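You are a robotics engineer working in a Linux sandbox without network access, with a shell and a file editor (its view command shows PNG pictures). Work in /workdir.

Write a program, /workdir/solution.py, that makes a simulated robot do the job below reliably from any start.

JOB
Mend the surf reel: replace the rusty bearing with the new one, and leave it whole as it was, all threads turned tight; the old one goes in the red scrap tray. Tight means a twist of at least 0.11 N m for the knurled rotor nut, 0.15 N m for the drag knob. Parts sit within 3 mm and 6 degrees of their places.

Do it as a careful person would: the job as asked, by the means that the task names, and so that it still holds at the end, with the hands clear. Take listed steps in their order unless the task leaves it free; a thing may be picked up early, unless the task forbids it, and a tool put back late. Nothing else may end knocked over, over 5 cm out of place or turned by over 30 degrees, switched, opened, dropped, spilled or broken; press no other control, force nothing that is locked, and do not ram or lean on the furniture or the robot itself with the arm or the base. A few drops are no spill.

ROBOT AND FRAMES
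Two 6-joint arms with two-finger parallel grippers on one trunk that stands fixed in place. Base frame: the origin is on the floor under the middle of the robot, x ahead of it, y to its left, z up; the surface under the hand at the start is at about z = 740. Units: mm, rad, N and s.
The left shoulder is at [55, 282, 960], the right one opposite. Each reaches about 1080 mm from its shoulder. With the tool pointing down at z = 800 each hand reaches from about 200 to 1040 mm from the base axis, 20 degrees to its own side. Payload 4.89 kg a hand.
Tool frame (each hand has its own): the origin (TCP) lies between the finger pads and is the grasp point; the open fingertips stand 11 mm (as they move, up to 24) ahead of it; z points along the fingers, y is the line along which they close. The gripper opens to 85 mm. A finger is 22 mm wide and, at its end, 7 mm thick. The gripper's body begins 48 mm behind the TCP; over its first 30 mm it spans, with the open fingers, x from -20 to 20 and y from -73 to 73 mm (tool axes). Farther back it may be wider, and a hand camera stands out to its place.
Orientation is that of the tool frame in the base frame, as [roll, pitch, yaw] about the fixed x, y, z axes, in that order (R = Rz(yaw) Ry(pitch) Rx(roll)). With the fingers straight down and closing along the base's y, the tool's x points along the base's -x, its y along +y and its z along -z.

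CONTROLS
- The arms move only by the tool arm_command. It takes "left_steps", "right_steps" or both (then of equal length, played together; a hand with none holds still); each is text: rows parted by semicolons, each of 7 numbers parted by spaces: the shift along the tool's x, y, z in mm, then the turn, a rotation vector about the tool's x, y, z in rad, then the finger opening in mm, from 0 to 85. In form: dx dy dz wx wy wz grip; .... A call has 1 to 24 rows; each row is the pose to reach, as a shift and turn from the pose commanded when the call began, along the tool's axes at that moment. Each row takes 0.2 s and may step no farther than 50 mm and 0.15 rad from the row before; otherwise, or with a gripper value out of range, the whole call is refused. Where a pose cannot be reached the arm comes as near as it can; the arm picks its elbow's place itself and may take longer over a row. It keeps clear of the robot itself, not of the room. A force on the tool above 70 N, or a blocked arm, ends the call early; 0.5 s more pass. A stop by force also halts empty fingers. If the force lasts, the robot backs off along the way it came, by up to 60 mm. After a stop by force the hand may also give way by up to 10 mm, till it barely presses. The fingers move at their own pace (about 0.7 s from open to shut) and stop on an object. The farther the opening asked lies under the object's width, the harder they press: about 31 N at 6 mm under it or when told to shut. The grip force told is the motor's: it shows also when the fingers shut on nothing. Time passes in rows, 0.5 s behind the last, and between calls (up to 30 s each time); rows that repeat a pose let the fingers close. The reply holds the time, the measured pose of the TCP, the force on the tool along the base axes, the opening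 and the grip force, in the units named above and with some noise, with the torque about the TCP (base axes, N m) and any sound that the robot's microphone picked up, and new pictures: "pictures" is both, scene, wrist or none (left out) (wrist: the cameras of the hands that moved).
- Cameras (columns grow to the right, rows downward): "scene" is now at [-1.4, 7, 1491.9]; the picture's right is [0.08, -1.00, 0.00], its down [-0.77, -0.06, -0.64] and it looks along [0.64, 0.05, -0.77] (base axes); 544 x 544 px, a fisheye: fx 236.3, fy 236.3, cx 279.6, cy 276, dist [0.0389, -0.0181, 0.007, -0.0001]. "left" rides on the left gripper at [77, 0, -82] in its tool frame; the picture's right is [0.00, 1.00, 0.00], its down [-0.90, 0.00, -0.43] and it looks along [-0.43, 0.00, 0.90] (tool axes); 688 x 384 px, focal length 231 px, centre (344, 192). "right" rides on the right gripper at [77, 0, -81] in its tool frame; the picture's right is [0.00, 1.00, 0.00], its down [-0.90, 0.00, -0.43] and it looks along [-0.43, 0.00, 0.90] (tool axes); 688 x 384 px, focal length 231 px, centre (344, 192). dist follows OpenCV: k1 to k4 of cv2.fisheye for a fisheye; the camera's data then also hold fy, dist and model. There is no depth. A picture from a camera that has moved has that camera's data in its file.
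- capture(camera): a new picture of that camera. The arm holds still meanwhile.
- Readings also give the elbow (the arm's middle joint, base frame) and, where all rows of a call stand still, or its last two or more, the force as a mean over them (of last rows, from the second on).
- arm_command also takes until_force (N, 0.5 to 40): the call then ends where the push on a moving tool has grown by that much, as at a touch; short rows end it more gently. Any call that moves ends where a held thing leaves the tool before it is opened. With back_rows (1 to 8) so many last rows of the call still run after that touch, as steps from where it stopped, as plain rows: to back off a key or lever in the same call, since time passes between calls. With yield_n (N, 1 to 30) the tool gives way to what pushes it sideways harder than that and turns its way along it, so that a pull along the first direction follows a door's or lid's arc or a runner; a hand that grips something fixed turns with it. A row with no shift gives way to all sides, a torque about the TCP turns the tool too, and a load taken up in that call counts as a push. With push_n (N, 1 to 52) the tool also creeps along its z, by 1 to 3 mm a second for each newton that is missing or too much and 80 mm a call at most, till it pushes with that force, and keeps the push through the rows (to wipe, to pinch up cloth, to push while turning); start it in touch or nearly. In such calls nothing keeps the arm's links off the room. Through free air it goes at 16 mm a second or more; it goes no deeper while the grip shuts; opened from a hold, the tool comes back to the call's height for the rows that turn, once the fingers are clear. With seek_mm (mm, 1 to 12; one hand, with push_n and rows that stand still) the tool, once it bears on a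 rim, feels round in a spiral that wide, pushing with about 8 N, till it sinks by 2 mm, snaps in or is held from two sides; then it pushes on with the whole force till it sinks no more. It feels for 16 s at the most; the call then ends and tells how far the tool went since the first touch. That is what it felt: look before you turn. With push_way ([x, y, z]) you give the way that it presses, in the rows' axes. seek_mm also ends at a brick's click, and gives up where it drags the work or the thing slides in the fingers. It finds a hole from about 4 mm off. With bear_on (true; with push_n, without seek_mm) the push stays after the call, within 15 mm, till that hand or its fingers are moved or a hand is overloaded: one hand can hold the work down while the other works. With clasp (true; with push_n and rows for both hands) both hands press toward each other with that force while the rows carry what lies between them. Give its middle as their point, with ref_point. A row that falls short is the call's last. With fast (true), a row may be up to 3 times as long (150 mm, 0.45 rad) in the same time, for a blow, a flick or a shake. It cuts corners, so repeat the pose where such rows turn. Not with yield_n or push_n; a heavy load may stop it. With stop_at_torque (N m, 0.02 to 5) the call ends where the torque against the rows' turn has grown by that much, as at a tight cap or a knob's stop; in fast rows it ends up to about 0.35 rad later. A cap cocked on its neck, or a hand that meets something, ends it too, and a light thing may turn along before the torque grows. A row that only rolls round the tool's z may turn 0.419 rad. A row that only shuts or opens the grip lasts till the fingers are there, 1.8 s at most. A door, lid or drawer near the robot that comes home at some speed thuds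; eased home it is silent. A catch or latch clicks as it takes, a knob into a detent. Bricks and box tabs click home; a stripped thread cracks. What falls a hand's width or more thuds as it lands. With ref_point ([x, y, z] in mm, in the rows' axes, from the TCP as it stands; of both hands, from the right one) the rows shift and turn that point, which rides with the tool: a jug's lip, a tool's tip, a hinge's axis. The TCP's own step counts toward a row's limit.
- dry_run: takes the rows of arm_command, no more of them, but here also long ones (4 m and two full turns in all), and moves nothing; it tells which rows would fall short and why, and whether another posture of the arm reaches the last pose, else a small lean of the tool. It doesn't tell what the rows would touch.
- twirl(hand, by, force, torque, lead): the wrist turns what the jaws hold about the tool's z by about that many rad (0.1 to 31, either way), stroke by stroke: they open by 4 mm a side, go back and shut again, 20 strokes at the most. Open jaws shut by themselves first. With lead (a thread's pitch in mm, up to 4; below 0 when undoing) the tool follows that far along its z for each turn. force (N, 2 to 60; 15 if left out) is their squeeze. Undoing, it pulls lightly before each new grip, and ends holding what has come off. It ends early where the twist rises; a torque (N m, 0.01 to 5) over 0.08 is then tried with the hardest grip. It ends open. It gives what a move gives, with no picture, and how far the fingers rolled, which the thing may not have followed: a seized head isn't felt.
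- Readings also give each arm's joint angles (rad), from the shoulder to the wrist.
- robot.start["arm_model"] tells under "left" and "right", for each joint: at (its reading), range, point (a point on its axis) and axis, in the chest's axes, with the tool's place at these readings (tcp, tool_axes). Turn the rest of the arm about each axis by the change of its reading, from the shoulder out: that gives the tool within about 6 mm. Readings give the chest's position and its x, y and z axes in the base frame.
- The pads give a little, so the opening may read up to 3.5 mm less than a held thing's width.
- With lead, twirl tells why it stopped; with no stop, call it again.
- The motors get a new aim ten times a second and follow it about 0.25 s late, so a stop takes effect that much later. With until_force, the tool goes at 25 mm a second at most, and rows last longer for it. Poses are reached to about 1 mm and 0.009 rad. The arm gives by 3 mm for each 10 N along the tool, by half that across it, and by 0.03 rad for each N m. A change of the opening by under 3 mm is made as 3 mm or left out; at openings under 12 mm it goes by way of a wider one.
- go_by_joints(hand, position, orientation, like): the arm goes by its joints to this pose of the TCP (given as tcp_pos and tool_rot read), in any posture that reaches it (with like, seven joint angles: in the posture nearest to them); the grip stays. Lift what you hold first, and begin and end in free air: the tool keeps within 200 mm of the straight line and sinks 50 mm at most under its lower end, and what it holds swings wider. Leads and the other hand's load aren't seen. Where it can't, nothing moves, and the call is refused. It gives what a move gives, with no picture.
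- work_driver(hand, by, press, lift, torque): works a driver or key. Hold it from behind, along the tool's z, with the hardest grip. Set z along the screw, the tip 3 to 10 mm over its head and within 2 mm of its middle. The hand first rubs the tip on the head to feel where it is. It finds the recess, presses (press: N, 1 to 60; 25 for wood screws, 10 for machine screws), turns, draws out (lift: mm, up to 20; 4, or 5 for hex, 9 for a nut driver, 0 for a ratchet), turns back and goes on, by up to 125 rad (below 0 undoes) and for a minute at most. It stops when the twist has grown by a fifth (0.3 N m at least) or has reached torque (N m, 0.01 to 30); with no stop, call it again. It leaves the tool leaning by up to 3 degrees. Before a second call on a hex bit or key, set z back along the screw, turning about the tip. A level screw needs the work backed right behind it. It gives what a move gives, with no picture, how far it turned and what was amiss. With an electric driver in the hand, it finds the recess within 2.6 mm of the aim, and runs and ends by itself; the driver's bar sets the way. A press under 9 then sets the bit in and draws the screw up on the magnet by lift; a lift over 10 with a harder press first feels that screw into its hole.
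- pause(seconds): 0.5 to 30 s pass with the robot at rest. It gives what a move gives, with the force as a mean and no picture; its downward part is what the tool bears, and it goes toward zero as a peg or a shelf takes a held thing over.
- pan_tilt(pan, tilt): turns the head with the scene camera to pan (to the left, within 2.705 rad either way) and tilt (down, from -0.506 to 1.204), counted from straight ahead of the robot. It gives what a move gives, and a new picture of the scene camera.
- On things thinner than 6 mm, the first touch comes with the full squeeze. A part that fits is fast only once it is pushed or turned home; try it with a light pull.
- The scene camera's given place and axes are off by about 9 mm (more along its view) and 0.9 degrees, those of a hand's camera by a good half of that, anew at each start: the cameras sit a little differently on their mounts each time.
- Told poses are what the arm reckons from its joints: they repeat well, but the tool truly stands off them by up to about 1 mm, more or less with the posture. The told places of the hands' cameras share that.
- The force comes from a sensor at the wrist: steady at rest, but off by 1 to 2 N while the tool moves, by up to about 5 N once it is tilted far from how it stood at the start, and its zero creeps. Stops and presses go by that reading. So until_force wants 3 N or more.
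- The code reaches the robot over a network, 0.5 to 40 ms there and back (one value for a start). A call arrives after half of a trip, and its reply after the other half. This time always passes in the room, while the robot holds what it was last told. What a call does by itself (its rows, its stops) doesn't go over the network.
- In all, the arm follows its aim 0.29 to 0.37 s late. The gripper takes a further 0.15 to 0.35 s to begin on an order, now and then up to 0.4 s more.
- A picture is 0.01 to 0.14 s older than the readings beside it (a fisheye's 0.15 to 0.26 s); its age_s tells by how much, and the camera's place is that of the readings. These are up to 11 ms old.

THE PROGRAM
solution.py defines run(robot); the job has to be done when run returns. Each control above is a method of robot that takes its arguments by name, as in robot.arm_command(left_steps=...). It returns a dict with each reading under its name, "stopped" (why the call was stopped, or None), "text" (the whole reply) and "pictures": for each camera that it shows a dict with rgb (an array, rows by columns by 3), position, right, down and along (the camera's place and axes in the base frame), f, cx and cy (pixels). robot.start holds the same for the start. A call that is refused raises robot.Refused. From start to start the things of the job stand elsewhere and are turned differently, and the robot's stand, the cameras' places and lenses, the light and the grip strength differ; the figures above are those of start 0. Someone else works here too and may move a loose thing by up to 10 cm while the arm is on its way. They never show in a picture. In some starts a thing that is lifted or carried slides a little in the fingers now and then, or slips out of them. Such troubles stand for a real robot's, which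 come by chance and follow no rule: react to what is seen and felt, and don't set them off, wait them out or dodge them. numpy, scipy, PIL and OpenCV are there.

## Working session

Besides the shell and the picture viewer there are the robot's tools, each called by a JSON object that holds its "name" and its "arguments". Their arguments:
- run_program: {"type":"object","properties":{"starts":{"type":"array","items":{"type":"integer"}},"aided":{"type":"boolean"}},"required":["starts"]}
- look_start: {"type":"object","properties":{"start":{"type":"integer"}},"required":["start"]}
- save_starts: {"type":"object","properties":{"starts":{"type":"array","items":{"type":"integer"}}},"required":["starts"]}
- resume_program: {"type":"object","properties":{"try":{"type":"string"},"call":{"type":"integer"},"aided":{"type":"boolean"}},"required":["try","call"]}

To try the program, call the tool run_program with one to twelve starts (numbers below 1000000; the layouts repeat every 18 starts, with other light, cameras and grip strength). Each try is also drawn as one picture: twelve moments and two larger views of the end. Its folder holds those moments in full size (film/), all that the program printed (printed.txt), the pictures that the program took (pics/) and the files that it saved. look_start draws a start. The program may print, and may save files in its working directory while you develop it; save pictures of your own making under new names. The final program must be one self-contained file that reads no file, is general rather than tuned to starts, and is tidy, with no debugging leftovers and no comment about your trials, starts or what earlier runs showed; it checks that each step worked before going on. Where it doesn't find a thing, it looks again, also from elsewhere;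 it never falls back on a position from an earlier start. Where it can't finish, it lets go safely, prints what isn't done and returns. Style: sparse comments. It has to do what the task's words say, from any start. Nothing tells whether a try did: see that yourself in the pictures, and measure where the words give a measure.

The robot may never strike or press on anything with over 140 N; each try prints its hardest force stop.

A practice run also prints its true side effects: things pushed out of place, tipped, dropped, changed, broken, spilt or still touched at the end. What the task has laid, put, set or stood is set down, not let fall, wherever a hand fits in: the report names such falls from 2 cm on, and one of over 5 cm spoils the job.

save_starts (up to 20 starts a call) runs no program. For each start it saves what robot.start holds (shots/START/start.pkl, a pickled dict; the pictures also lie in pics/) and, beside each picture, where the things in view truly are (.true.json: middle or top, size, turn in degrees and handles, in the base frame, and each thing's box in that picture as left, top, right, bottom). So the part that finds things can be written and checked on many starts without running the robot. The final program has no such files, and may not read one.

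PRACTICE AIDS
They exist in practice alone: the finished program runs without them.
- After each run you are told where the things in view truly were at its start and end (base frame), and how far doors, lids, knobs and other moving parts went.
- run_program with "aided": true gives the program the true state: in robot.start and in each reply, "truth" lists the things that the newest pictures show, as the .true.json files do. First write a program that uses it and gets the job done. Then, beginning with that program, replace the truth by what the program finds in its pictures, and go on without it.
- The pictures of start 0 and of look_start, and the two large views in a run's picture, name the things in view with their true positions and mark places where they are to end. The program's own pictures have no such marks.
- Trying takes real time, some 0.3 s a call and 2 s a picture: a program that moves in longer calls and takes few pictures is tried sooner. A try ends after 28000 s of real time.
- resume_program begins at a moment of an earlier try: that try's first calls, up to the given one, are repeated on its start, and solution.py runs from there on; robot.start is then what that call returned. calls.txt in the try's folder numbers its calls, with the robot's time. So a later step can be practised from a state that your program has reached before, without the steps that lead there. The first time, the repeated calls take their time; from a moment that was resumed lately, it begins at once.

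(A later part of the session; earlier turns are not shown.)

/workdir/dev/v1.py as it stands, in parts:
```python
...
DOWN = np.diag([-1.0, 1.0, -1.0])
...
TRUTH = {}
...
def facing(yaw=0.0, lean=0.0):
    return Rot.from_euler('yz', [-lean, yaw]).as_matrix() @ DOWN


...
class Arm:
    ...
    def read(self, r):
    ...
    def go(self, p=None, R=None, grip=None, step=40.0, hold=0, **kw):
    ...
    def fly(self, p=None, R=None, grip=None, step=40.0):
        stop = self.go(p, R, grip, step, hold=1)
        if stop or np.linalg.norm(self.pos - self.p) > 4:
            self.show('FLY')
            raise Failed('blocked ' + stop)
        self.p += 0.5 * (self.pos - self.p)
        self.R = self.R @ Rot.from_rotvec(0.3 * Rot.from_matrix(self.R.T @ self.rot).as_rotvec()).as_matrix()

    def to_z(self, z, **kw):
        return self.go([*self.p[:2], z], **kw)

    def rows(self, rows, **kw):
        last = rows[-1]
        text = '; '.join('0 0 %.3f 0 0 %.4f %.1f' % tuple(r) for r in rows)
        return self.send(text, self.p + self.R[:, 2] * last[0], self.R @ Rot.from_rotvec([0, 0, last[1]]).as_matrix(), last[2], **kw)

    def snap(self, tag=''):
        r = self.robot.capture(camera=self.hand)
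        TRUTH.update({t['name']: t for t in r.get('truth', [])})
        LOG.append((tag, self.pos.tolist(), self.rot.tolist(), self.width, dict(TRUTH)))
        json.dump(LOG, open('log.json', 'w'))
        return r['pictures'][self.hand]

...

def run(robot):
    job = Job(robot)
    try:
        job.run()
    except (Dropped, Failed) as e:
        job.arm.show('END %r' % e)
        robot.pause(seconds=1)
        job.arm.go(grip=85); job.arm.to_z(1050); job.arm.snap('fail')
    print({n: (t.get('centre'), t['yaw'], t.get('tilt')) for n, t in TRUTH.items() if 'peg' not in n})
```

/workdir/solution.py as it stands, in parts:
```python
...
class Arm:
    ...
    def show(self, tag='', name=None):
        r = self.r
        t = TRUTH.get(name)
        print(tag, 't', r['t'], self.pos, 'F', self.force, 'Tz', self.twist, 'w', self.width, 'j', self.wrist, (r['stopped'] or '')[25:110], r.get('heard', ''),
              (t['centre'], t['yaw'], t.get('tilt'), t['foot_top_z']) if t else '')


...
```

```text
END Failed('insert') t 417.9 [590.7  -1.9 885.9] F [0.33 0.33 7.61] Tz 0.0 w 26.6 j 0.459 and): it sank and bears again, or is held from two sides; the commanded pose is now t  
{'new bearing': ([592.0, -1.0, 865.0], -105.0, 4), 'rotor': ([468.0, -70.0, 777.0], -90.0, 0), 'reel spool': ([593.0, -215.0, 762.0], -89.0, 0), 'drag knob': ([683.0, -200.0, 752.0], -156.0, 0), 'red scrap tray': (None, 175.0, None), 'leaflet': ([814.0, 91.0, 883.0], -92.0, 0), 'scrap tray': ([611.0, 202.0, 752.0], 175.0, 0), 'knurled rotor nut': ([450.0, -170.0, 747.0], -162.0, 0), 'click ratchet': ([521.0, -159.0, 743.0], -89.0, 0), 'spool spacer': ([520.0, -230.0, 743.0], -89.0, 0), 'rusty bearing': ([611.0, 202.0, 748.0], -90.0, 0)}

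start 10: the program ran to its end; ended at 361 s after 199 calls; force stops 0; side effects: none; picture: runs/016_start10/film.png
truly, at the start (base frame, mm): new bearing middle [495.0, -51.0, 744.0], turned 170.0 degrees; rotor middle [600.0, -100.0, 866.0], turned -90.0 degrees; reel spool middle [592.0, -100.0, 879.0], turned -90.0 degrees; drag knob middle [592.0, -100.0, 913.0], turned -90.0 degrees; red scrap tray top [594.0, 75.0, 744.0], turned -146.0 degrees; scrap tray middle [594.0, 75.0, 752.0], turned -146.0 degrees
truly, at the end (base frame, mm): new bearing middle [495.0, -51.0, 744.0], turned 170.0 degrees; rotor middle [469.0, -169.0, 777.0], turned -90.0 degrees; click ratchet middle [520.0, -260.0, 743.0], turned -89.0 degrees; spool spacer middle [520.0, -330.0, 743.0], turned -89.0 degrees; reel spool middle [592.0, -315.0, 762.0], turned -89.0 degrees; drag knob middle [683.0, -299.0, 752.0], turned -148.0 degrees; rusty bearing middle [592.0, -100.0, 837.0], turned -90.0 degrees; red scrap tray top [594.0, 75.0, 744.0], turned -146.0 degrees; leaflet middle [808.0, -44.0, 883.0], turned -91.0 degrees; scrap tray middle [594.0, 75.0, 752.0], turned -146.0 degrees
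ged by as much as was asked; the commanded pose now l  ([592.0, -315.0, 762.0], -89.0, 0, [740.0, 784.0])
gripped t 172.9 [ 592.5 -100.3  901.3] F [-0.03 -0.22  0.34] Tz 0.02 w 18.6 j 0.323   ([592.0, -100.0, 879.0], -89.0, 0, [876.0, 882.0])
down t 182.2 [ 520.  -330.   765.5] F [ 0.4 -0.3  0.8] Tz -0.01 w 18.6 j -0.098 and): the force on the tool changed by as much as was asked; the commanded pose now l  ([520.0, -330.0, 743.0], -89.0, 0, [740.0, 746.0])
gripped t 201.3 [ 592.9 -100.   894.7] F [-0.12 -0.51  0.43] Tz 0.0 w 24.7 j 0.323   ([592.0, -100.0, 873.0], -89.0, 0, [870.0, 876.0])
down t 210.4 [ 520.5 -259.9  764.5] F [-0.1 -0.8  0.4] Tz -0.01 w 24.7 j 0.056 hand): the force on the tool changed by as much as was asked; the commanded pose now   ([520.0, -260.0, 743.0], -89.0, 0, [740.0, 746.0])
free after 7 t 296.6 [592.5 -99.9 893.9] F [-0.12 -0.32 -0.33] Tz -0.01 w 24.7 j -2.848   ([592.0, -100.0, 870.0], 29.0, 0, [862.0, 877.0])
gripped t 296.6 [592.5 -99.9 893.9] F [-0.12 -0.32 -0.33] Tz -0.01 w 24.7 j -2.848   ([592.0, -100.0, 870.0], 29.0, 0, [862.0, 877.0])
down t 308.3 [ 450.1 -269.8  771.5] F [ 0.3 -0.5  0.6] Tz 0.0 w 24.7 j 0.044 and): the force on the tool changed by as much as was asked; the commanded pose now l  ([450.0, -270.0, 748.0], -153.0, 0, [740.0, 755.0])
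gripped t 327.3 [ 592.3 -100.1  885.1] F [-0.46  0.07  1.28] Tz 0.02 w 77.9 j 0.325   ([600.0, -100.0, 866.0], -90.0, 0, [829.0, 903.0])
down t 336.8 [ 460.7 -169.3  796. ] F [-0.3 -0.3  0.2] Tz 0.02 w 77.9 j 0.272 and): the force on the tool changed by as much as was asked; the commanded pose now l  ([469.0, -169.0, 777.0], -90.0, 0, [740.0, 814.0])
old t 354.3 [ 582.9 -100.1  859.4] F [ 0.5  -0.22  1.03] Tz -0.04 w 28.1 j 0.36   ([592.0, -100.0, 837.0], -90.0, 0, [832.0, 841.0])
END Dropped() t 355.9 [583.4 -99.4 876.4] F [0.1 0.4 0.5] Tz -0.05 w 16.3 j 0.36 and): the held thing left the tool; the commanded pose is now the measured one  
{'new bearing': ([495.0, -51.0, 744.0], 170.0, 0), 'rotor': ([469.0, -169.0, 777.0], -90.0, 0), 'reel spool': ([592.0, -315.0, 762.0], -89.0, 0), 'drag knob': ([683.0, -299.0, 752.0], -148.0, 0), 'red scrap tray': (None, -146.0, None), 'scrap tray': ([594.0, 75.0, 752.0], -146.0, 0), 'leaflet': ([808.0, -44.0, 883.0], -91.0, 0), 'click ratchet': ([520.0, -260.0, 743.0], -89.0, 0), 'knurled rotor nut': ([450.0, -270.0, 747.0], -153.0, 0), 'spool spacer': ([520.0, -330.0, 743.0], -89.0, 0), 'rusty bearing': ([592.0, -100.0, 837.0], -90.0, 0)}

start 12: the program ran to its end; ended at 359 s after 199 calls; force stops 0; side effects: none; picture: runs/016_start12/film.png
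truly, at the start (base frame, mm): new bearing middle [537.0, 9.0, 744.0], turned -140.0 degrees; rotor middle [600.0, -100.0, 866.0], turned -90.0 degrees; reel spool middle [592.0, -100.0, 879.0], turned -90.0 degrees; drag knob middle [592.0, -100.0, 913.0], turned -90.0 degrees; red scrap tray top [492.0, 162.0, 744.0], turned -153.0 degrees; scrap tray middle [492.0, 162.0, 752.0], turned -153.0 degrees
truly, at the end (base frame, mm): new bearing middle [537.0, 9.0, 744.0], turned -140.0 degrees; rotor middle [468.0, -170.0, 777.0], turned -90.0 degrees; reel spool middle [592.0, -315.0, 762.0], turned -89.0 degrees; knurled rotor nut middle [450.0, -269.0, 747.0], turned -161.0 degrees; drag knob middle [682.0, -300.0, 752.0], turned -149.0 degrees; rusty bearing middle [592.0, -100.0, 837.0], turned -90.0 degrees; red scrap tray top [492.0, 162.0, 744.0], turned -153.0 degrees; leaflet middle [803.0, 7.0, 883.0], turned -85.0 degrees; scrap tray middle [492.0, 162.0, 752.0], turned -153.0 degrees
d): the force on the tool changed by as much as was asked; the commanded pose now l  ([592.0, -315.0, 762.0], -89.0, 0, [740.0, 784.0])
gripped t 171.5 [ 592.8 -100.   901.3] F [ 0.5  -0.23  0.41] Tz -0.01 w 18.8 j 0.328   ([592.0, -100.0, 879.0], -89.0, 0, [876.0, 882.0])
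down t 180.7 [ 520.2 -329.2  765.4] F [ 0.6 -0.2  0.5] Tz -0.03 w 18.8 j -0.091 and): the force on the tool changed by as much as was asked; the commanded pose now l  ([520.0, -329.0, 743.0], -89.0, 0, [740.0, 746.0])
gripped t 200.2 [591.8 -99.8 895.3] F [ 0.53 -0.09  0.58] Tz 0.01 w 24.9 j 0.319   ([592.0, -100.0, 873.0], -89.0, 0, [870.0, 876.0])
down t 208.9 [ 520.1 -259.5  765.2] F [0.2 0.4 0.3] Tz -0.01 w 24.9 j 0.061 and): the force on the tool changed by as much as was asked; the commanded pose now l  ([520.0, -259.0, 743.0], -90.0, 0, [740.0, 746.0])
free after 7 t 295.0 [592.3 -99.9 894.2] F [0.71 0.53 0.02] Tz 0.0 w 24.9 j -2.852   ([592.0, -100.0, 870.0], 27.0, 0, [862.0, 877.0])
gripped t 295.0 [592.3 -99.9 894.2] F [0.71 0.53 0.02] Tz 0.0 w 24.9 j -2.852   ([592.0, -100.0, 870.0], 27.0, 0, [862.0, 877.0])
down t 306.5 [ 450.6 -269.5  771.8] F [0.6 0.3 0.5] Tz 0.0 w 24.4 j 0.038 and): the force on the tool changed by as much as was asked; the commanded pose now l  ([450.0, -269.0, 748.0], -161.0, 0, [740.0, 755.0])
gripped t 325.4 [591.9 -99.9 885. ] F [0.84 0.41 1.46] Tz -0.01 w 78.1 j 0.319   ([600.0, -100.0, 866.0], -90.0, 0, [829.0, 903.0])
down t 334.9 [ 460.3 -169.5  796.2] F [0.8 0.6 0.7] Tz 0.0 w 78.1 j 0.276 and): the force on the tool changed by as much as was asked; the commanded pose now l  ([469.0, -170.0, 777.0], -91.0, 0, [740.0, 814.0])
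old t 352.5 [ 583.  -100.1  858.9] F [0.53 0.19 1.49] Tz 0.0 w 28.0 j 0.358   ([592.0, -100.0, 837.0], -90.0, 0, [832.0, 841.0])
END Dropped() t 354.0 [583.2 -99.8 876.5] F [ 0.5 -0.1  1.4] Tz 0.0 w 16.5 j 0.358 and): the held thing left the tool; the commanded pose is now the measured one  
{'new bearing': ([537.0, 9.0, 744.0], -140.0, 0), 'rotor': ([468.0, -170.0, 777.0], -90.0, 0), 'reel spool': ([592.0, -315.0, 762.0], -89.0, 0), 'drag knob': ([682.0, -300.0, 752.0], -149.0, 0), 'red scrap tray': (None, -153.0, None), 'scrap tray': ([492.0, 162.0, 752.0], -153.0, 0), 'leaflet': ([803.0, 7.0, 883.0], -85.0, 0), 'knurled rotor nut': ([450.0, -269.0, 747.0], -161.0, 0), 'click ratchet': ([520.0, -259.0, 743.0], -90.0, 0), 'spool spacer': ([520.0, -329.0, 743.0], -89.0, 0), 'rusty bearing': ([592.0, -100.0, 837.0], -90.0, 0)}

start 13: the program ran to its end; ended at 429 s after 232 calls; force stops 0; side effects: none; picture: runs/016_start13/film.png
truly, at the start (base frame, mm): new bearing middle [518.0, 27.0, 744.0], turned -7.0 degrees; rotor middle [600.0, -100.0, 866.0], turned -90.0 degrees; reel spool middle [592.0, -100.0, 879.0], turned -90.0 degrees; drag knob middle [592.0, -100.0, 913.0], turned -90.0 degrees; red scrap tray top [610.0, 100.0, 744.0], turned 93.0 degrees; scrap tray middle [610.0, 100.0, 752.0], turned 93.0 degrees; leaflet middle [811.0, 1.0, 883.0], turned -91.0 degrees
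truly, at the end (base frame, mm): new bearing middle [592.0, -101.0, 865.0], turned -9.0 degrees; rotor middle [468.0, -170.0, 777.0], turned -90.0 degrees; click ratchet middle [520.0, -260.0, 743.0], turned -69.0 degrees; spool spacer middle [519.0, -330.0, 743.0], turned -89.0 degrees; reel spool middle [592.0, -314.0, 762.0], turned -89.0 degrees; knurled rotor nut middle [451.0, -270.0, 747.0], turned -155.0 degrees; drag knob middle [682.0, -299.0, 752.0], turned -146.0 degrees; rusty bearing middle [610.0, 101.0, 748.0], turned -90.0 degrees; red scrap tray top [610.0, 100.0, 744.0], turned 93.0 degrees; leaflet middle [811.0, 1.0, 883.0], turned -91.0 degrees; scrap tray middle [610.0, 100.0, 752.0], turned 93.0 degrees
d; the commanded pose now l  ([592.0, -100.0, 866.0], -8.0, 1, [861.0, 871.0])
  seek t 410.5 [ 591.6 -101.1  887.3] F [ 0.25 -1.46  8.25] Tz 0.02 w 27.6 j 0.312 and): it sank and bears again, or is held from two sides; the commanded pose is now t  ([592.0, -100.0, 866.0], -8.0, 1, [861.0, 871.0])
      ['the right tool went since the first touch: [-0.2, -0.1, -0.2]', 'stopped in row 2 (right hand): it sank and bears again, or is held from two sides; the commanded pose is now the measured one']
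  lower t 411.5 [ 591.6 -101.1  887.3] F [ 0.4 -0.6  1.2] Tz 0.01 w 27.6 j 0.312 and): the force on the tool changed by as much as was asked; the commanded pose now l  ([592.0, -100.0, 866.0], -8.0, 1, [861.0, 871.0])
  seek t 417.0 [ 591.5 -101.7  886.8] F [-0.08 -0.62  7.96] Tz 0.0 w 27.6 j 0.316 and): it sank and bears again, or is held from two sides; the commanded pose is now t  ([592.0, -101.0, 866.0], -9.0, 2, [861.0, 871.0])
      ['the right tool went since the first touch: [-0.2, -0.7, -0.2]', 'stopped in row 2 (right hand): it sank and bears again, or is held from two sides; the commanded pose is now the measured one']
  lower t 418.0 [ 591.5 -101.7  886.8] F [ 1.2 -0.2  0.5] Tz 0.0 w 27.6 j 0.316 and): the force on the tool changed by as much as was asked; the commanded pose now l  ([592.0, -101.0, 866.0], -9.0, 2, [861.0, 871.0])
  seek t 424.4 [ 591.2 -101.8  886.6] F [ 0.49 -0.18  7.92] Tz 0.0 w 27.6 j 0.314 and): it sank and bears again, or is held from two sides; the commanded pose is now t  ([592.0, -101.0, 865.0], -9.0, 2, [860.0, 871.0])
      ['the right tool went since the first touch: [-0.2, -0.2, -0.3]', 'stopped in row 2 (right hand): it sank and bears again, or is held from two sides; the commanded pose is now the measured one']
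END Failed('insert') t 424.4 [ 591.2 -101.8  886.6] F [ 0.49 -0.18  7.92] Tz 0.0 w 27.6 j 0.314 and): it sank and bears again, or is held from two sides; the commanded pose is now t  
{'new bearing': ([592.0, -101.0, 865.0], -9.0, 3), 'rotor': ([468.0, -170.0, 777.0], -90.0, 0), 'reel spool': ([592.0, -314.0, 762.0], -89.0, 0), 'drag knob': ([682.0, -299.0, 752.0], -146.0, 0), 'red scrap tray': (None, 93.0, None), 'scrap tray': ([610.0, 100.0, 752.0], 93.0, 0), 'leaflet': ([811.0, 1.0, 883.0], -91.0, 0), 'knurled rotor nut': ([451.0, -270.0, 747.0], -155.0, 0), 'click ratchet': ([520.0, -260.0, 743.0], -69.0, 0), 'spool spacer': ([519.0, -330.0, 743.0], -89.0, 0), 'rusty bearing': ([610.0, 101.0, 748.0], -90.0, 0)}

start 15: the program ran to its end; ended at 439 s after 232 calls; force stops 0; side effects: none; picture: runs/016_start15/film.png
truly, at the start (base frame, mm): new bearing middle [654.0, -140.0, 744.0], turned 147.0 degrees; rotor middle [650.0, -50.0, 866.0], turned -90.0 degrees; reel spool middle [642.0, -50.0, 879.0], turned -90.0 degrees; drag knob middle [642.0, -50.0, 913.0], turned -90.0 degrees; red scrap tray top [584.0, 196.0, 744.0], turned -49.0 degrees; scrap tray middle [584.0, 196.0, 752.0], turned -49.0 degrees
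truly, at the end (base frame, mm): new bearing middle [643.0, -50.0, 866.0], turned 59.0 degrees; rotor middle [518.0, -120.0, 777.0], turned -90.0 degrees; click ratchet middle [571.0, -209.0, 743.0], turned -89.0 degrees; spool spacer middle [572.0, -279.0, 743.0], turned -89.0 degrees; reel spool middle [641.0, -265.0, 762.0], turned -90.0 degrees; knurled rotor nut middle [500.0, -220.0, 747.0], turned -154.0 degrees; drag knob middle [733.0, -250.0, 752.0], turned -152.0 degrees; rusty bearing middle [583.0, 197.0, 748.0], turned -90.0 degrees; red scrap tray top [584.0, 196.0, 744.0], turned -49.0 degrees; leaflet middle [869.0, 11.0, 883.0], turned -90.0 degrees; scrap tray middle [584.0, 196.0, 752.0], turned -49.0 degrees
  ([643.0, -50.0, 867.0], 59.0, 2, [862.0, 871.0])
  seek t 420.4 [642.1 -50.8 887.7] F [-0.27 -0.69  7.44] Tz -0.01 w 28.1 j 0.342 and): it sank and bears again, or is held from two sides; the commanded pose is now t  ([643.0, -50.0, 866.0], 59.0, 2, [861.0, 872.0])
      ['the right tool went since the first touch: [-0.2, -0.2, -0.1]', 'stopped in row 2 (right hand): it sank and bears again, or is held from two sides; the commanded pose is now the measured one']
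  lower t 421.4 [642.  -50.8 887.7] F [-0.1  0.3  0.4] Tz -0.01 w 28.1 j 0.34 and): the force on the tool changed by as much as was asked; the commanded pose now l  ([643.0, -50.0, 866.0], 59.0, 2, [861.0, 872.0])
  seek t 427.2 [641.9 -50.9 887.6] F [-0.4  -0.6   7.24] Tz -0.02 w 28.1 j 0.339 and): it sank and bears again, or is held from two sides; the commanded pose is now t  ([643.0, -50.0, 866.0], 59.0, 3, [861.0, 872.0])
      ['the right tool went since the first touch: [-0.1, -0.2, -0.1]', 'stopped in row 2 (right hand): it sank and bears again, or is held from two sides; the commanded pose is now the measured one']
  lower t 428.2 [641.9 -50.9 887.6] F [0.3 0.2 0.9] Tz 0.0 w 28.1 j 0.337 and): the force on the tool changed by as much as was asked; the commanded pose now l  ([643.0, -50.0, 866.0], 59.0, 3, [861.0, 872.0])
  seek t 434.5 [641.7 -51.3 887.5] F [-0.02 -0.03  7.52] Tz -0.03 w 28.1 j 0.333 and): it sank and bears again, or is held from two sides; the commanded pose is now t  ([643.0, -50.0, 866.0], 59.0, 4, [861.0, 872.0])
      ['the right tool went since the first touch: [-0.3, -0.5, -0.2]', 'stopped in row 2 (right hand): it sank and bears again, or is held from two sides; the commanded pose is now the measured one']
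END Failed('insert') t 434.5 [641.7 -51.3 887.5] F [-0.02 -0.03  7.52] Tz -0.03 w 28.1 j 0.333 and): it sank and bears again, or is held from two sides; the commanded pose is now t  
{'new bearing': ([643.0, -50.0, 866.0], 59.0, 4), 'rotor': ([518.0, -120.0, 777.0], -90.0, 0), 'reel spool': ([641.0, -265.0, 762.0], -90.0, 0), 'drag knob': ([733.0, -250.0, 752.0], -152.0, 0), 'red scrap tray': (None, -49.0, None), 'scrap tray': ([584.0, 196.0, 752.0], -49.0, 0), 'leaflet': ([869.0, 11.0, 883.0], -90.0, 0), 'knurled rotor nut': ([500.0, -220.0, 747.0], -154.0, 0), 'click ratchet': ([571.0, -209.0, 743.0], -89.0, 0), 'spool spacer': ([572.0, -279.0, 743.0], -89.0, 0), 'rusty bearing': ([583.0, 197.0, 748.0], -90.0, 0), 'wing nut': ([370.0, 558.0, 750.0], 0.0, 0)}

start 17: the program ran to its end; ended at 439 s after 232 calls; force stops 0; side effects: none; picture: runs/016_start17/film.png
truly, at the start (base frame, mm): new bearing middle [516.0, 41.0, 744.0], turned -46.0 degrees; rotor middle [600.0, -100.0, 866.0], turned -90.0 degrees; reel spool middle [592.0, -100.0, 879.0], turned -90.0 degrees; drag knob middle [592.0, -100.0, 913.0], turned -90.0 degrees; red scrap tray top [619.0, 73.0, 744.0], turned 12.0 degrees; leaflet middle [812.0, 76.0, 883.0], turned -91.0 degrees; scrap tray middle [619.0, 73.0, 752.0], turned 12.0 degrees; locking peg middle [505.0, 508.0, 750.0], turned 0.0 degrees
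truly, at the end (base frame, mm): new bearing middle [592.0, -100.0, 865.0], turned -46.0 degrees; rotor middle [468.0, -170.0, 777.0], turned -90.0 degrees; click ratchet middle [520.0, -260.0, 743.0], turned -89.0 degrees; spool spacer middle [520.0, -330.0, 743.0], turned -89.0 degrees; reel spool middle [592.0, -315.0, 762.0], turned -89.0 degrees; knurled rotor nut middle [451.0, -270.0, 747.0], turned -153.0 degrees; drag knob middle [683.0, -300.0, 752.0], turned -146.0 degrees; rusty bearing middle [620.0, 73.0, 748.0], turned -90.0 degrees; red scrap tray top [619.0, 73.0, 744.0], turned 12.0 degrees; leaflet middle [812.0, 76.0, 883.0], turned -91.0 degrees; scrap tray middle [619.0, 73.0, 752.0], turned 12.0 degrees
anded pose now l  ([592.0, -100.0, 866.0], -46.0, 2, [861.0, 871.0])
  seek t 418.9 [ 590.5 -101.3  887.8] F [-0.28 -0.6   8.46] Tz 0.03 w 27.3 j 0.305 and): it sank and bears again, or is held from two sides; the commanded pose is now t  ([592.0, -100.0, 866.0], -45.0, 2, [861.0, 871.0])
      ['the right tool went since the first touch: [-0.4, -0.6, -0.3]', 'stopped in row 2 (right hand): it sank and bears again, or is held from two sides; the commanded pose is now the measured one']
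  lower t 419.9 [ 590.5 -101.3  887.8] F [0.6 0.2 1.3] Tz 0.03 w 27.3 j 0.307 and): the force on the tool changed by as much as was asked; the commanded pose now l  ([592.0, -100.0, 866.0], -45.0, 2, [861.0, 871.0])
  seek t 426.2 [ 590.7 -101.8  887.2] F [-0.81 -0.02  8.28] Tz -0.03 w 27.3 j 0.312 and): it sank and bears again, or is held from two sides; the commanded pose is now t  ([592.0, -100.0, 866.0], -46.0, 3, [860.0, 871.0])
      ['the right tool went since the first touch: [-0.2, -0.6, -0.3]', 'stopped in row 2 (right hand): it sank and bears again, or is held from two sides; the commanded pose is now the measured one']
  lower t 427.3 [ 590.7 -101.9  887.2] F [-0.2  0.6  1.6] Tz -0.03 w 27.3 j 0.312 and): the force on the tool changed by as much as was asked; the commanded pose now l  ([592.0, -100.0, 866.0], -46.0, 3, [860.0, 871.0])
  seek t 433.6 [ 590.6 -102.1  886.9] F [-0.41 -0.47  8.42] Tz -0.02 w 27.3 j 0.305 and): it sank and bears again, or is held from two sides; the commanded pose is now t  ([592.0, -100.0, 865.0], -46.0, 4, [860.0, 871.0])
      ['the right tool went since the first touch: [-0.1, -0.2, -0.3]', 'stopped in row 2 (right hand): it sank and bears again, or is held from two sides; the commanded pose is now the measured one']
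END Failed('insert') t 433.6 [ 590.6 -102.1  886.9] F [-0.41 -0.47  8.42] Tz -0.02 w 27.3 j 0.305 and): it sank and bears again, or is held from two sides; the commanded pose is now t  
{'new bearing': ([592.0, -100.0, 865.0], -46.0, 4), 'rotor': ([468.0, -170.0, 777.0], -90.0, 0), 'reel spool': ([592.0, -315.0, 762.0], -89.0, 0), 'drag knob': ([683.0, -300.0, 752.0], -146.0, 0), 'red scrap tray': (None, 12.0, None), 'leaflet': ([812.0, 76.0, 883.0], -91.0, 0), 'scrap tray': ([619.0, 73.0, 752.0], 12.0, 0), 'knurled rotor nut': ([451.0, -270.0, 747.0], -153.0, 0), 'click ratchet': ([520.0, -260.0, 743.0], -89.0, 0), 'spool spacer': ([520.0, -330.0, 743.0], -89.0, 0), 'rusty bearing': ([620.0, 73.0, 748.0], -90.0, 0)}
```

```bash
cd /workdir; for s in 0 1 2 5 7 8 10 12 13 15 17; do echo == $s; grep -E "^(old|pull|END Dr)" runs/016_start$s/printed.txt | cut -c1-135 | sed 's/Tz.*w /w /; s/ j [0-9.]*//'; done
```

```text
== 0
old t 353.6 [583.4 -99.8 858.6] F [ 0.45 -0.32  0.27] w 27.9   ([592.0, -100.0, 837.0], -90.0, 0, [832.0, 841.0])
pull t 355.6 [ 583.2 -100.2  878.1] F [ -0.8  -0.1 -10.7] w 27.9   ([592.0, -100.0, 856.0], -90.0, 0, [852.0, 861.0])
pull t 358.1 [583.2 -99.7 904. ] F [-0.2 -0.4 -0.3] w 27.9   ([592.0, -100.0, 882.0], -90.0, 0, [877.0, 886.0])
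pulled t 359.7 [ 583.2 -100.   948.9] F [ 0.2 -0.2 -0.5] w 27.9   ([592.0, -100.0, 927.0], -90.0, 0, [922.0, 931.0])
== 1
old t 352.6 [582.8 -99.  859.1] F [-0.28  0.11  1.06] w 28.1   ([592.0, -100.0, 837.0], -90.0, 0, [832.0, 841.0])
pull t 354.6 [583.3 -99.  873. ] F [ -3.    0.7 -18.7] w 28.1   ([592.0, -100.0, 850.0], -90.0, 0, [845.0, 854.0])
END Dropped() t 357.1 [583.2 -99.1 904.7] F [-0.4 -0.3  1.6] w 16.4 and): the held thing left the tool; the commanded p
== 2
old t 345.9 [ 582.9 -149.6  858.9] F [-1.07 -1.15  1.55] w 28.1   ([592.0, -150.0, 837.0], -90.0, 0, [832.0, 841.0])
pull t 347.9 [ 583.3 -149.4  879.1] F [ -0.2  -2.1 -13.8] w 28.1   ([592.0, -150.0, 857.0], -90.0, 0, [852.0, 861.0])
pull t 350.3 [ 582.9 -149.3  903.5] F [-0.8 -0.5  0.8] w 28.1   ([592.0, -150.0, 881.0], -90.0, 0, [877.0, 886.0])
pulled t 351.9 [ 583.  -149.2  949.4] F [-1.2 -0.6  0.2] w 28.1   ([592.0, -150.0, 927.0], -90.0, 0, [922.0, 931.0])
== 5
old t 355.6 [633.2 -99.9 859.4] F [-1.06 -0.98  0.47] w 28.1   ([642.0, -100.0, 837.0], -90.0, 0, [832.0, 841.0])
pull t 357.6 [ 632.8 -100.3  878.9] F [  0.    0.5 -14. ] w 28.1   ([642.0, -100.0, 856.0], -90.0, 0, [852.0, 861.0])
pull t 360.1 [ 633.2 -100.1  904.4] F [-0.6 -0.4 -0.6] w 28.1   ([642.0, -100.0, 882.0], -90.0, 0, [877.0, 886.0])
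pulled t 361.8 [ 632.7 -100.2  948.9] F [-0.8 -0.4 -1.1] w 28.1   ([642.0, -100.0, 926.0], -90.0, 0, [922.0, 931.0])
== 7
old t 345.7 [583.7 -99.9 859.2] F [1.78 0.1  1.63] w 28.2   ([592.0, -100.0, 837.0], -90.0, 0, [832.0, 841.0])
pull t 347.7 [ 583.8 -100.4  879.1] F [  1.2   0.5 -16.5] w 28.2   ([592.0, -100.0, 856.0], -90.0, 0, [852.0, 861.0])
END Dropped() t 350.0 [ 583.6 -100.   904.5] F [ 2.5 -0.4  1.1] w 16.3 and): the held thing left the tool; the commanded
== 8
old t 347.5 [ 5.833e+02 -1.000e-01  8.591e+02] F [0.28 0.22 0.68] w 28.1   ([592.0, 0.0, 837.0], -90.0, 0, [832.0, 841.
pull t 349.6 [5.828e+02 1.000e-01 8.790e+02] F [  2.8   0.6 -14.3] w 28.1   ([592.0, 0.0, 856.0], -90.0, 0, [852.0, 861
pull t 352.0 [582.9  -0.  903.9] F [0.4 0.9 0. ] w 28.1   ([592.0, 0.0, 881.0], -90.0, 0, [877.0, 886.0])
pulled t 353.6 [582.8   0.  949.2] F [0.3 0.7 0.5] w 28.1   ([592.0, 0.0, 926.0], -90.0, 0, [922.0, 931.0])
== 10
old t 354.3 [ 582.9 -100.1  859.4] F [ 0.5  -0.22  1.03] w 28.1   ([592.0, -100.0, 837.0], -90.0, 0, [832.0, 841.0])
END Dropped() t 355.9 [583.4 -99.4 876.4] F [0.1 0.4 0.5] w 16.3 and): the held thing left the tool; the commanded pose
== 12
old t 352.5 [ 583.  -100.1  858.9] F [0.53 0.19 1.49] w 28.0   ([592.0, -100.0, 837.0], -90.0, 0, [832.0, 841.0])
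END Dropped() t 354.0 [583.2 -99.8 876.5] F [ 0.5 -0.1  1.4] w 16.5 and): the held thing left the tool; the commanded po
== 13
old t 354.6 [ 583.8 -100.5  858.9] F [ 1.07 -0.64  0.06] w 28.1   ([592.0, -100.0, 837.0], -90.0, 0, [832.0, 841.0])
pull t 356.7 [ 583.4 -100.3  878.5] F [  2.4  -1.7 -12.9] w 28.1   ([592.0, -100.0, 856.0], -90.0, 0, [852.0, 861.0])
pull t 359.1 [583.3 -99.7 904.4] F [ 0.2 -0.8 -0.7] w 28.1   ([592.0, -99.0, 882.0], -90.0, 0, [877.0, 887.0])
pulled t 360.8 [583.3 -99.9 949.6] F [ 0.8 -1.  -0.3] w 28.1   ([591.0, -99.0, 927.0], -90.0, 0, [923.0, 932.0])
== 15
old t 359.2 [633.6 -49.9 858.8] F [ 1.16 -0.45  0.27] w 28.1   ([642.0, -50.0, 837.0], -90.0, 0, [832.0, 841.0])
pull t 361.3 [634.5 -50.3 872. ] F [ -2.    0.  -22.3] w 28.1   ([642.0, -50.0, 850.0], -90.0, 0, [845.0, 854.0])
pull t 364.7 [633.7 -50.1 903.1] F [1.2 0.1 0.2] w 28.1   ([642.0, -50.0, 880.0], -90.0, 0, [876.0, 885.0])
pulled t 367.2 [633.6 -50.2 948.7] F [ 0.8 -0.9 -1.2] w 28.1   ([642.0, -50.0, 926.0], -90.0, 0, [922.0, 931.0])
== 17
old t 361.0 [ 583.7 -100.   859.4] F [ 0.89 -0.1   0.62] w 28.0   ([592.0, -100.0, 837.0], -90.0, 0, [832.0, 841.0])
pull t 363.1 [ 583.9 -100.1  879.1] F [  1.8  -0.1 -13.6] w 28.0   ([592.0, -100.0, 856.0], -90.0, 0, [852.0, 861.0])
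pull t 365.5 [583.  -99.9 904.2] F [ 0.6  0.1 -0.2] w 28.0   ([592.0, -100.0, 881.0], -90.0, 0, [877.0, 886.0])
pulled t 367.2 [ 583.  -100.   948.6] F [ 0.7  0.2 -0.4] w 28.0   ([591.0, -100.0, 926.0], -90.0, 0, [921.0, 930.0])
```

```bash
cd /workdir; sed -n '/^in tray/,$p' runs/016_start0/printed.txt | sed 's/[a-z]*): the force on the tool changed.*now l\?/TOUCH/; s/[a-z]*): it sank and bears.*now t/SANK/; s/[a-z]*): the torque grew.*measured on/TORQ/; s/, .stopped in row.*//' | cut -c1-165 | head -64
```

```text
in tray t 367.2 [613.4 139.3 770.3] F [ 0.2 -0.1  0.8] Tz 0.05 w 27.9 j 0.656 TOUCH  ([622.0, 139.0, 749.0], -90.0, 0, [744.0, 753.0])
picked t 380.0 [533.3  23.  766.1] F [-0.09 -0.21  0.32] Tz 0.05 w 27.6 j 0.545   ([533.0, 23.0, 745.0], 53.0, 0, [740.0, 749.0])
above t 385.2 [592.3 -99.6 941.5] F [ 0.2 -0.1 -0.1] Tz 0.05 w 27.6 j 0.325   ([592.0, -100.0, 920.0], 53.0, 0, [915.0, 924.0])
  offset [0. 0.]
  lower t 390.1 [592.6 -99.7 888. ] F [0.2 0.  1.5] Tz 0.03 w 27.6 j 0.325 TOUCH  ([592.0, -100.0, 866.0], 53.0, 0, [862.0, 871.0])
  seek t 396.0 [ 591.4 -100.4  887.6] F [ 0.19 -0.21  7.76] Tz 0.03 w 27.6 j 0.323 SANK  ([592.0, -100.0, 866.0], 51.0, 2, [861.0, 871.0])
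      ['the right tool went since the first touch: [-1.1, -0.7, -0.5]'
  lower t 396.9 [ 591.4 -100.4  887.6] F [ 0.7 -0.3  0.7] Tz 0.02 w 27.6 j 0.323 TOUCH  ([592.0, -100.0, 866.0], 51.0, 2, [861.0, 871.0])
  seek t 403.8 [591.3 -99.2 886.6] F [-0.73 -1.57  7.92] Tz 0.03 w 27.6 j 0.33 SANK  ([592.0, -100.0, 865.0], 51.0, 2, [860.0, 870.0])
      ['the right tool went since the first touch: [0.1, 1.0, -0.8]'
  lower t 404.8 [591.3 -99.2 886.5] F [ 0.1 -0.2  0.7] Tz 0.06 w 27.6 j 0.332 TOUCH  ([592.0, -100.0, 865.0], 51.0, 2, [860.0, 870.0])
  seek t 410.5 [ 591.  -100.1  886.3] F [-0.15 -0.27  7.29] Tz -0.01 w 27.6 j 0.333 SANK  ([591.0, -100.0, 865.0], 50.0, 2, [860.0, 870.0])
      ['the right tool went since the first touch: [-0.4, -0.8, -0.3]'
  lower t 411.4 [ 591.  -100.1  886.3] F [0.1 0.2 0.7] Tz 0.0 w 27.6 j 0.333 TOUCH  ([591.0, -100.0, 865.0], 50.0, 3, [859.0, 870.0])
  seek t 418.4 [591.8 -99.3 885.4] F [-1.17 -0.93  7.83] Tz 0.05 w 27.3 j 0.34 SANK  ([592.0, -100.0, 864.0], 48.0, 2, [859.0, 869.0])
      ['the right tool went since the first touch: [0.8, 0.9, -0.9]'
  lower t 419.4 [591.7 -99.3 885.4] F [ 0.8 -0.9  0.7] Tz 0.03 w 27.3 j 0.34 TOUCH  ([592.0, -100.0, 864.0], 48.0, 2, [859.0, 869.0])
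released t 420.9 [591.7 -99.3 885.4] F [ 0.46 -0.51  0.27] Tz 0.02 w 40.5 j 0.34   ([592.0, -100.0, 864.0], 48.0, 2, [859.0, 869.0])
on top t 424.9 [591.4 -99.3 892.7] F [ 0.1 -0.1  1.1] Tz 0.03 w 15.6 j 0.34 TOUCH  ([592.0, -100.0, 864.0], 48.0, 2, [859.0, 869.0])
pressed t 427.5 [592.3 -99.1 865.3] F [-6.03 -2.56 16.21] Tz 0.05 w 15.9 j 0.34   ([592.0, -100.0, 837.0], 48.0, 1, [832.0, 842.0])
up t 428.4 [592.4 -99.1 865.3] F [-5.4 -2.   9.5] Tz 0.05 w 15.6 j 0.34   
on top t 429.5 [592.6 -99.1 865.4] F [0.5 0.  0.8] Tz 0.04 w 15.6 j 0.34 TOUCH  ([592.0, -100.0, 837.0], 48.0, 1, [832.0, 842.0])
picked t 442.8 [ 460.6 -170.1  796.6] F [ 0.06 -0.57  1.14] Tz 0.06 w 78.0 j 0.269   ([468.0, -170.0, 777.0], -90.0, 0, [740.0, 814.0])
above t 448.0 [592.6 -99.7 972. ] F [-0.3 -0.4  0. ] Tz 0.05 w 78.0 j 0.325   ([600.0, -100.0, 952.0], -90.0, 0, [915.0, 989.0])
  offset [0. 0.]
  lower t 453.3 [592.4 -99.8 898.3] F [ 0.9  0.6 -1.1] Tz 0.03 w 78.0 j 0.325 TOUCH  ([600.0, -100.0, 879.0], -90.0, 0, [842.0, 916.0])
  seek t 461.2 [593.7 -99.3 885.7] F [ 0.51 -0.65  6.83] Tz 0.03 w 78.0 j 0.326 SANK  ([601.0, -100.0, 866.0], -90.0, 0, [829.0, 903.0])
      ['the right tool went since the first touch: [1.1, 0.6, 0.0]'
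released t 462.7 [593.7 -99.4 885.7] F [ 0.15 -0.16  0.59] Tz 0.03 w 85.2 j 0.326   ([601.0, -100.0, 866.0], -90.0, 0, [829.0, 903.0])
picked t 473.7 [ 450.4 -269.8  772. ] F [0.08 0.18 0.69] Tz 0.04 w 24.9 j 0.04   ([450.0, -270.0, 748.0], -156.0, 0, [740.0, 755.0])
above t 479.3 [592.3 -99.4 947.7] F [-0.3 -0.2 -0.1] Tz 0.01 w 24.9 j 0.325   ([592.0, -100.0, 923.0], -156.0, 0, [916.0, 931.0])
  offset [0. 0.]
  lower t 484.1 [592.4 -99.7 892.2] F [0.3 0.  1.2] Tz 0.04 w 24.9 j 0.325 TOUCH  ([592.0, -100.0, 868.0], -157.0, 0, [860.0, 875.0])
  stroke 0 5.70 t 497.1 [592.5 -99.7 890.1] F [0.2 3.5 0.6] Tz 0.05 w 24.9 j 2.85   ([592.0, -100.0, 867.0], -124.0, 0, [859.0, 874.0])
  stroke 1 11.40 t 513.8 [592.4 -99.5 888.7] F [0.3 0.  0.1] Tz 0.06 w 24.9 j 2.852   ([592.0, -100.0, 866.0], -91.0, 0, [858.0, 873.0])
  stroke 2 17.10 t 529.1 [592.1 -99.8 888.3] F [ 0.  -0.8  0.1] Tz 0.04 w 24.9 j 2.845   ([592.0, -100.0, 865.0], -57.0, 0, [857.0, 872.0])
  stroke 3 22.79 t 545.3 [592.4 -99.5 887.3] F [0.2 0.6 0.3] Tz 0.07 w 24.9 j 2.85   ([592.0, -100.0, 864.0], -24.0, 0, [857.0, 872.0])
  stroke 4 28.50 t 561.8 [592.2 -99.8 886.6] F [-0.1  3.2  0.1] Tz 0.05 w 24.9 j 2.857   ([592.0, -100.0, 863.0], 10.0, 0, [856.0, 871.0])
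  stroke 5 34.20 t 576.9 [592.1 -99.6 885.6] F [ 0.1  0.9 -0.4] Tz 0.05 w 24.9 j 2.845   ([592.0, -100.0, 862.0], 43.0, 0, [855.0, 870.0])
  stroke 6 37.46 t 590.6 [592.  -99.8 885.1] F [ 0.6 -0.5  0.6] Tz -0.07 w 24.3 j 0.414 TORQe  ([592.0, -100.0, 862.0], -142.0, 0, [854.0, 869.0])
  zero t 594.1 [591.9 -99.7 885.1] F [ 0.03 -0.14 -0.18] Tz 0.01 w 33.6 j -0.171   ([592.0, -100.0, 862.0], -141.0, 0, [854.0, 869.0])
  grip t 595.5 [592.  -99.8 885.1] F [ 0.34 -0.48 -0.08] Tz 0.01 w 24.3 j -0.171   ([592.0, -100.0, 862.0], -141.0, 0, [854.0, 869.0])
  tight t 599.0 [592.  -99.8 885.1] F [ 0.1  0.2 -0.1] Tz -0.13 w 24.3 j 0.037 TORQe  ([592.0, -100.0, 862.0], -150.0, 0, [854.0, 869.0])
  after t 600.3 [592.  -99.8 885.1] F [0.1  0.05 0.01] Tz -0.13 w 24.3 j 0.033   ([592.0, -100.0, 862.0], -150.0, 0, [854.0, 869.0])
released t 603.8 [592.  -99.8 885.1] F [ 0.35 -0.13  0.05] Tz 0.03 w 33.6 j 0.318   ([592.0, -100.0, 862.0], -150.0, 0, [854.0, 869.0])
picked t 614.6 [ 519.1 -259.9  765.6] F [-0.3  -0.36  0.72] Tz 0.03 w 24.9 j 0.059   ([519.0, -260.0, 743.0], -89.0, 0, [740.0, 746.0])
above t 620.0 [ 592.5 -100.1  941.4] F [-0.1 -0.2  0.1] Tz 0.04 w 24.9 j 0.325   ([592.0, -101.0, 919.0], -89.0, 0, [916.0, 922.0])
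  offset [ 0. -1.]
  lower t 624.5 [592.5 -99.8 895.5] F [-0.4  0.   0.7] Tz 0.01 w 24.9 j 0.326 TOUCH  ([592.0, -100.0, 873.0], -89.0, 0, [870.0, 876.0])
released t 625.9 [592.5 -99.8 895.5] F [-0.15 -0.25  0.23] Tz 0.01 w 36.9 j 0.326   ([592.0, -100.0, 873.0], -89.0, 0, [870.0, 876.0])
picked t 637.1 [ 519.  -329.4  765.9] F [-0.1   0.03  0.44] Tz 0.02 w 18.9 j -0.103   ([519.0, -330.0, 743.0], -89.0, 0, [740.0, 746.0])
above t 642.9 [592.6 -99.9 941.5] F [ 0.2 -0.5 -0.2] Tz 0.02 w 18.9 j 0.325   ([593.0, -100.0, 919.0], -90.0, 0, [916.0, 922.0])
  offset [1. 0.]
  lower t 645.2 [592.2 -99.8 935.6] F [ 0.  -0.1 -0.6] Tz 0.04 w 18.9 j 0.325 TOUCH  ([592.0, -100.0, 913.0], -90.0, 1, [910.0, 916.0])
  seek t 652.9 [ 591.5 -100.2  901.8] F [-1.62 -0.92  5.68] Tz 0.02 w 18.9 j 0.323 SANK  ([592.0, -100.0, 879.0], -90.0, 0, [876.0, 882.0])
      ['the right tool went since the first touch: [-0.9, -0.5, -0.1]'
released t 654.4 [ 591.5 -100.2  901.8] F [0.23 0.34 0.53] Tz 0.03 w 30.9 j 0.323   ([592.0, -100.0, 879.0], -90.0, 0, [876.0, 882.0])
picked t 665.4 [ 591.  -314.8  796.9] F [-0.06  0.12  0.55] Tz 0.03 w 55.5 j -0.054   ([592.0, -315.0, 762.0], -89.0, 0, [740.0, 784.0])
above t 671.0 [592.2 -99.4 972.7] F [-0.1 -0.8 -0.6] Tz 0.03 w 55.5 j 0.325   ([593.0, -100.0, 937.0], -89.0, 0, [916.0, 959.0])
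  offset [1. 0.]
  lower t 673.8 [ 592.3 -100.3  943.5] F [ 0.2 -0.2  1.3] Tz 0.03 w 55.5 j 0.325 TOUCH  ([593.0, -101.0, 908.0], -89.0, 0, [886.0, 930.0])
  seek t 682.8 [ 590.6 -100.2  914.3] F [-1.51  0.42  5.48] Tz 0.04 w 55.5 j 0.326 SANK  ([592.0, -100.0, 879.0], -89.0, 0, [857.0, 902.0])
      ['the right tool went since the first touch: [-0.7, -0.2, 0.0]'
released t 684.2 [ 590.6 -100.2  914.3] F [ 0.01 -0.23  0.19] Tz 0.04 w 67.5 j 0.326   ([592.0, -100.0, 879.0], -89.0, 0, [857.0, 901.0])
```

```bash
cd /workdir; tail -16 runs/016_start10/calls.txt | cut -c1-150; tail -14 runs/016_start12/calls.txt | cut -c1-60 | head -6;  tail -14 runs/016_start7/calls.txt | cut -c1-60 | head -4; grep -h "tight\|stroke 6" runs/011_start0/printed.txt | cut -c1-200 | head -5
```

```text
184 342.2 s capture
185 343.5 s arm_command
186 344.8 s arm_command
187 344.8 s capture
188 346.2 s arm_command
189 347.9 s arm_command
190 347.9 s capture
191 349.4 s arm_command
192 350.8 s arm_command
193 352.9 s arm_command
194 354.3 s arm_command
195 355.9 s arm_command
196 357.4 s pause
197 359.0 s arm_command
198 360.7 s arm_command
199 360.7 s capture
186 342.7 s arm_command
187 342.7 s capture
188 344.1 s arm_command
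189 345.8 s arm_command
190 345.8 s capture
191 347.2 s arm_command
187 336.3 s capture
188 337.7 s arm_command
189 339.3 s arm_command
190 339.3 s capture
```

```bash
cd /workdir; python - <<'E'
s=open('dev/v1.py').read()
s=s[:s.index('def run(robot):')]
open('dev/v1lib.py','w').write(s)
E
cat dev/v1lib.py > solution.py; cat >> solution.py <<'E'
def run(robot):
    a = Arm(robot, 'right'); a.R = DOWN.copy()
    axis = np.array([592.3, -100.0])
    a.snap()
    for lean, off, shut in ((22, 0, 16), (22, 7, 16), (45, 9, 16), (45, 9, 0), (22, 0, 0)):
        R = facing(0, np.radians(lean))
        foot = TRUTH['rusty bearing']['foot_top_z'][0]
        low = foot + 1.2
        c = np.r_[axis, 0] - off * R[:, 0]
        c[2] = low + 11 * np.sin(np.radians(lean))
        p = c - 23.8 * R[:, 2]
        a.fly([*p[:2], 985], R, 40); a.fly(p + [0, 0, 20]); s = a.go(p, until_force=8, step=5, hold=1)
        a.go(grip=shut, hold=1)
        print('lean', lean, off, shut, s[-20:], 'gf', a.r['right_grasp_force'], 'w', a.width, 'foot', foot)
        z0 = a.pos[2]; out = []
        try:
            for k in range(1, 8):
                a.to_z(p[2] + 2 * k, hold=1)
                out.append('%.1f/%.0f/%d' % (a.pos[2] - z0, a.force[2], TRUTH['rusty bearing']['foot_top_z'][0]))
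                if TRUTH['rusty bearing']['foot_top_z'][0] > foot + 3: break
        except Dropped:
            out.append('lost')
        print('  ', ' '.join(out))
        a.go(grip=40, hold=1); a.to_z(985)
        if TRUTH['rusty bearing']['foot_top_z'][0] > 833:
            a.fly([*axis, 985], DOWN, 15); a.fly([*axis, 890]); a.to_z(860, until_force=3, step=3)
            a.rows([[0, 0, 15]] * 10, push_n=40); print('   pressed', a.pos[2], a.force, TRUTH['rusty bearing']['foot_top_z'])
            a.to_z(985)
E
```

```text
(no output)
```

{"name": "resume_program", "arguments": {"try": "016_start10", "call": 189, "aided": true}}

```text
start 10: the program ran to its end; ended at 424 s after 61 calls; force stops 0; side effects: none; picture: runs/017_start10/film.png
truly, at the start (base frame, mm): new bearing middle [495.0, -51.0, 744.0], turned 170.0 degrees; rotor middle [600.0, -100.0, 866.0], turned -90.0 degrees; reel spool middle [592.0, -100.0, 879.0], turned -90.0 degrees; drag knob middle [592.0, -100.0, 913.0], turned -90.0 degrees; red scrap tray top [594.0, 75.0, 744.0], turned -146.0 degrees; scrap tray middle [594.0, 75.0, 752.0], turned -146.0 degrees
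truly, at the end (base frame, mm): new bearing middle [495.0, -51.0, 744.0], turned 170.0 degrees; rotor middle [469.0, -169.0, 777.0], turned -90.0 degrees; click ratchet middle [520.0, -260.0, 743.0], turned -89.0 degrees; spool spacer middle [520.0, -330.0, 743.0], turned -89.0 degrees; reel spool middle [592.0, -315.0, 762.0], turned -89.0 degrees; drag knob middle [683.0, -299.0, 752.0], turned -148.0 degrees; rusty bearing middle [593.0, -100.0, 837.0], turned -90.0 degrees; red scrap tray top [594.0, 75.0, 744.0], turned -146.0 degrees; leaflet middle [808.0, -44.0, 883.0], turned -91.0 degrees; scrap tray middle [594.0, 75.0, 752.0], turned -146.0 degrees
lean 22 0 16  gf 42.6 w 28.1 foot 832.0
   0.0/-5/832 0.1/-12/832 0.1/-17/832 12.8/4/832 lost
lean 22 7 16  gf 42.6 w 28.1 foot 832.0
   0.0/-5/832 0.1/-11/832 0.1/-17/832 1.3/-21/832 3.2/-21/832 lost
lean 45 9 16  gf 42.6 w 28.1 foot 832.0
   0.1/-5/832 0.1/-9/832 0.1/-14/832 0.2/-19/832 lost
lean 45 9 0  gf 43.1 w 28.1 foot 832.0
   0.0/-2/832 0.1/-9/832 0.1/-15/832 0.2/-19/832 11.4/-4/832 11.4/-8/832 11.5/-11/832
lean 22 0 0  gf 42.6 w 28.1 foot 832.0
   0.1/-5/832 0.1/-12/832 0.1/-17/832 0.7/-21/832 11.3/-2/832 11.3/-4/832 11.3/-7/832
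```

```bash
cd /workdir; grep -h -o "gf [0-9.]*" runs/010_start0/printed.txt runs/008_start0/printed.txt | sort | uniq -c | sort -rn | head -8; cat dev/v1lib.py > solution.py; cat >> solution.py <<'E'
def st(a):
    t = TRUTH['rusty bearing']
    return '[z%.1f F%.0f T%.2f foot%d yaw%d]' % (a.pos[2], a.force[2], a.twist, t['foot_top_z'][0], t['yaw'])

def run(robot):
    a = Arm(robot, 'right'); a.R = DOWN.copy()
    axis = np.array([592.3, -100.0])
    a.snap()
    def pose(yaw, lean, up, off=6):
        R = facing(yaw, np.radians(lean))
        c = np.r_[axis, 0] - off * R[:, 0]
        c[2] = 833.2 + 11 * np.sin(np.radians(lean)) + up
        return c - 23.8 * R[:, 2], R
    p, R = pose(0, 22, 0)
    a.fly([*p[:2], 985], R, 40); a.fly(p + [0, 0, 20]); a.go(p, until_force=8, step=5, hold=1)
    a.go(grip=16, hold=1); out = [st(a)]
    try:
        for up, yaw in ((0, .15), (0, .3), (0, 0), (2, 0), (2, .3), (3.5, 0), (5, .3), (6.5, 0), (8, .3)):
            a.go(*pose(yaw, 22, up), hold=1); out.append(st(a))
            if a.force[2] < -19: break
    except Dropped:
        out.append('lost')
    print('twist', ' '.join(out))
    a.go(grip=40, hold=1); a.to_z(985)
    foot = TRUTH['rusty bearing']['foot_top_z'][0]
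    R = facing(1.571, np.radians(-88))
    print(R.round(2))
    a.fly([axis[0], axis[1] - 60, 985], facing(1.571 + 3.14 - 6.28, 0), 45)
    R = facing(-1.571, np.radians(-88))
    print(R.round(2))
    a.fly(R=R); a.show('level')
    for depth in (0, 10):
        p = np.r_[axis, foot + 12.8] + depth * R[:, 2]
        a.fly([*p[:2], 985]); a.fly(p + [0, 0, 30]); s = a.go(p, until_force=6, step=5, hold=1); a.snap()
        a.go(grip=16, hold=1); out = [s[-20:], str(a.r['right_grasp_force']), st(a)]
        try:
            for k in range(1, 8):
                a.to_z(p[2] + 1.2 * k, hold=1); out.append(st(a))
                if TRUTH['rusty bearing']['foot_top_z'][0] > foot + 3: break
        except Dropped:
            out.append('lost')
        print('level', depth, ' '.join(out))
        a.go(grip=45, hold=1); a.to_z(985)
        foot = TRUTH['rusty bearing']['foot_top_z'][0]
E
```

```text
      3 gf 0.2
      2 gf 30.8
      2 gf 0.1
      1 gf 30.7
      1 gf 30.5
      1 gf 30.4
      1 gf 30.2
      1 gf 30.1
```

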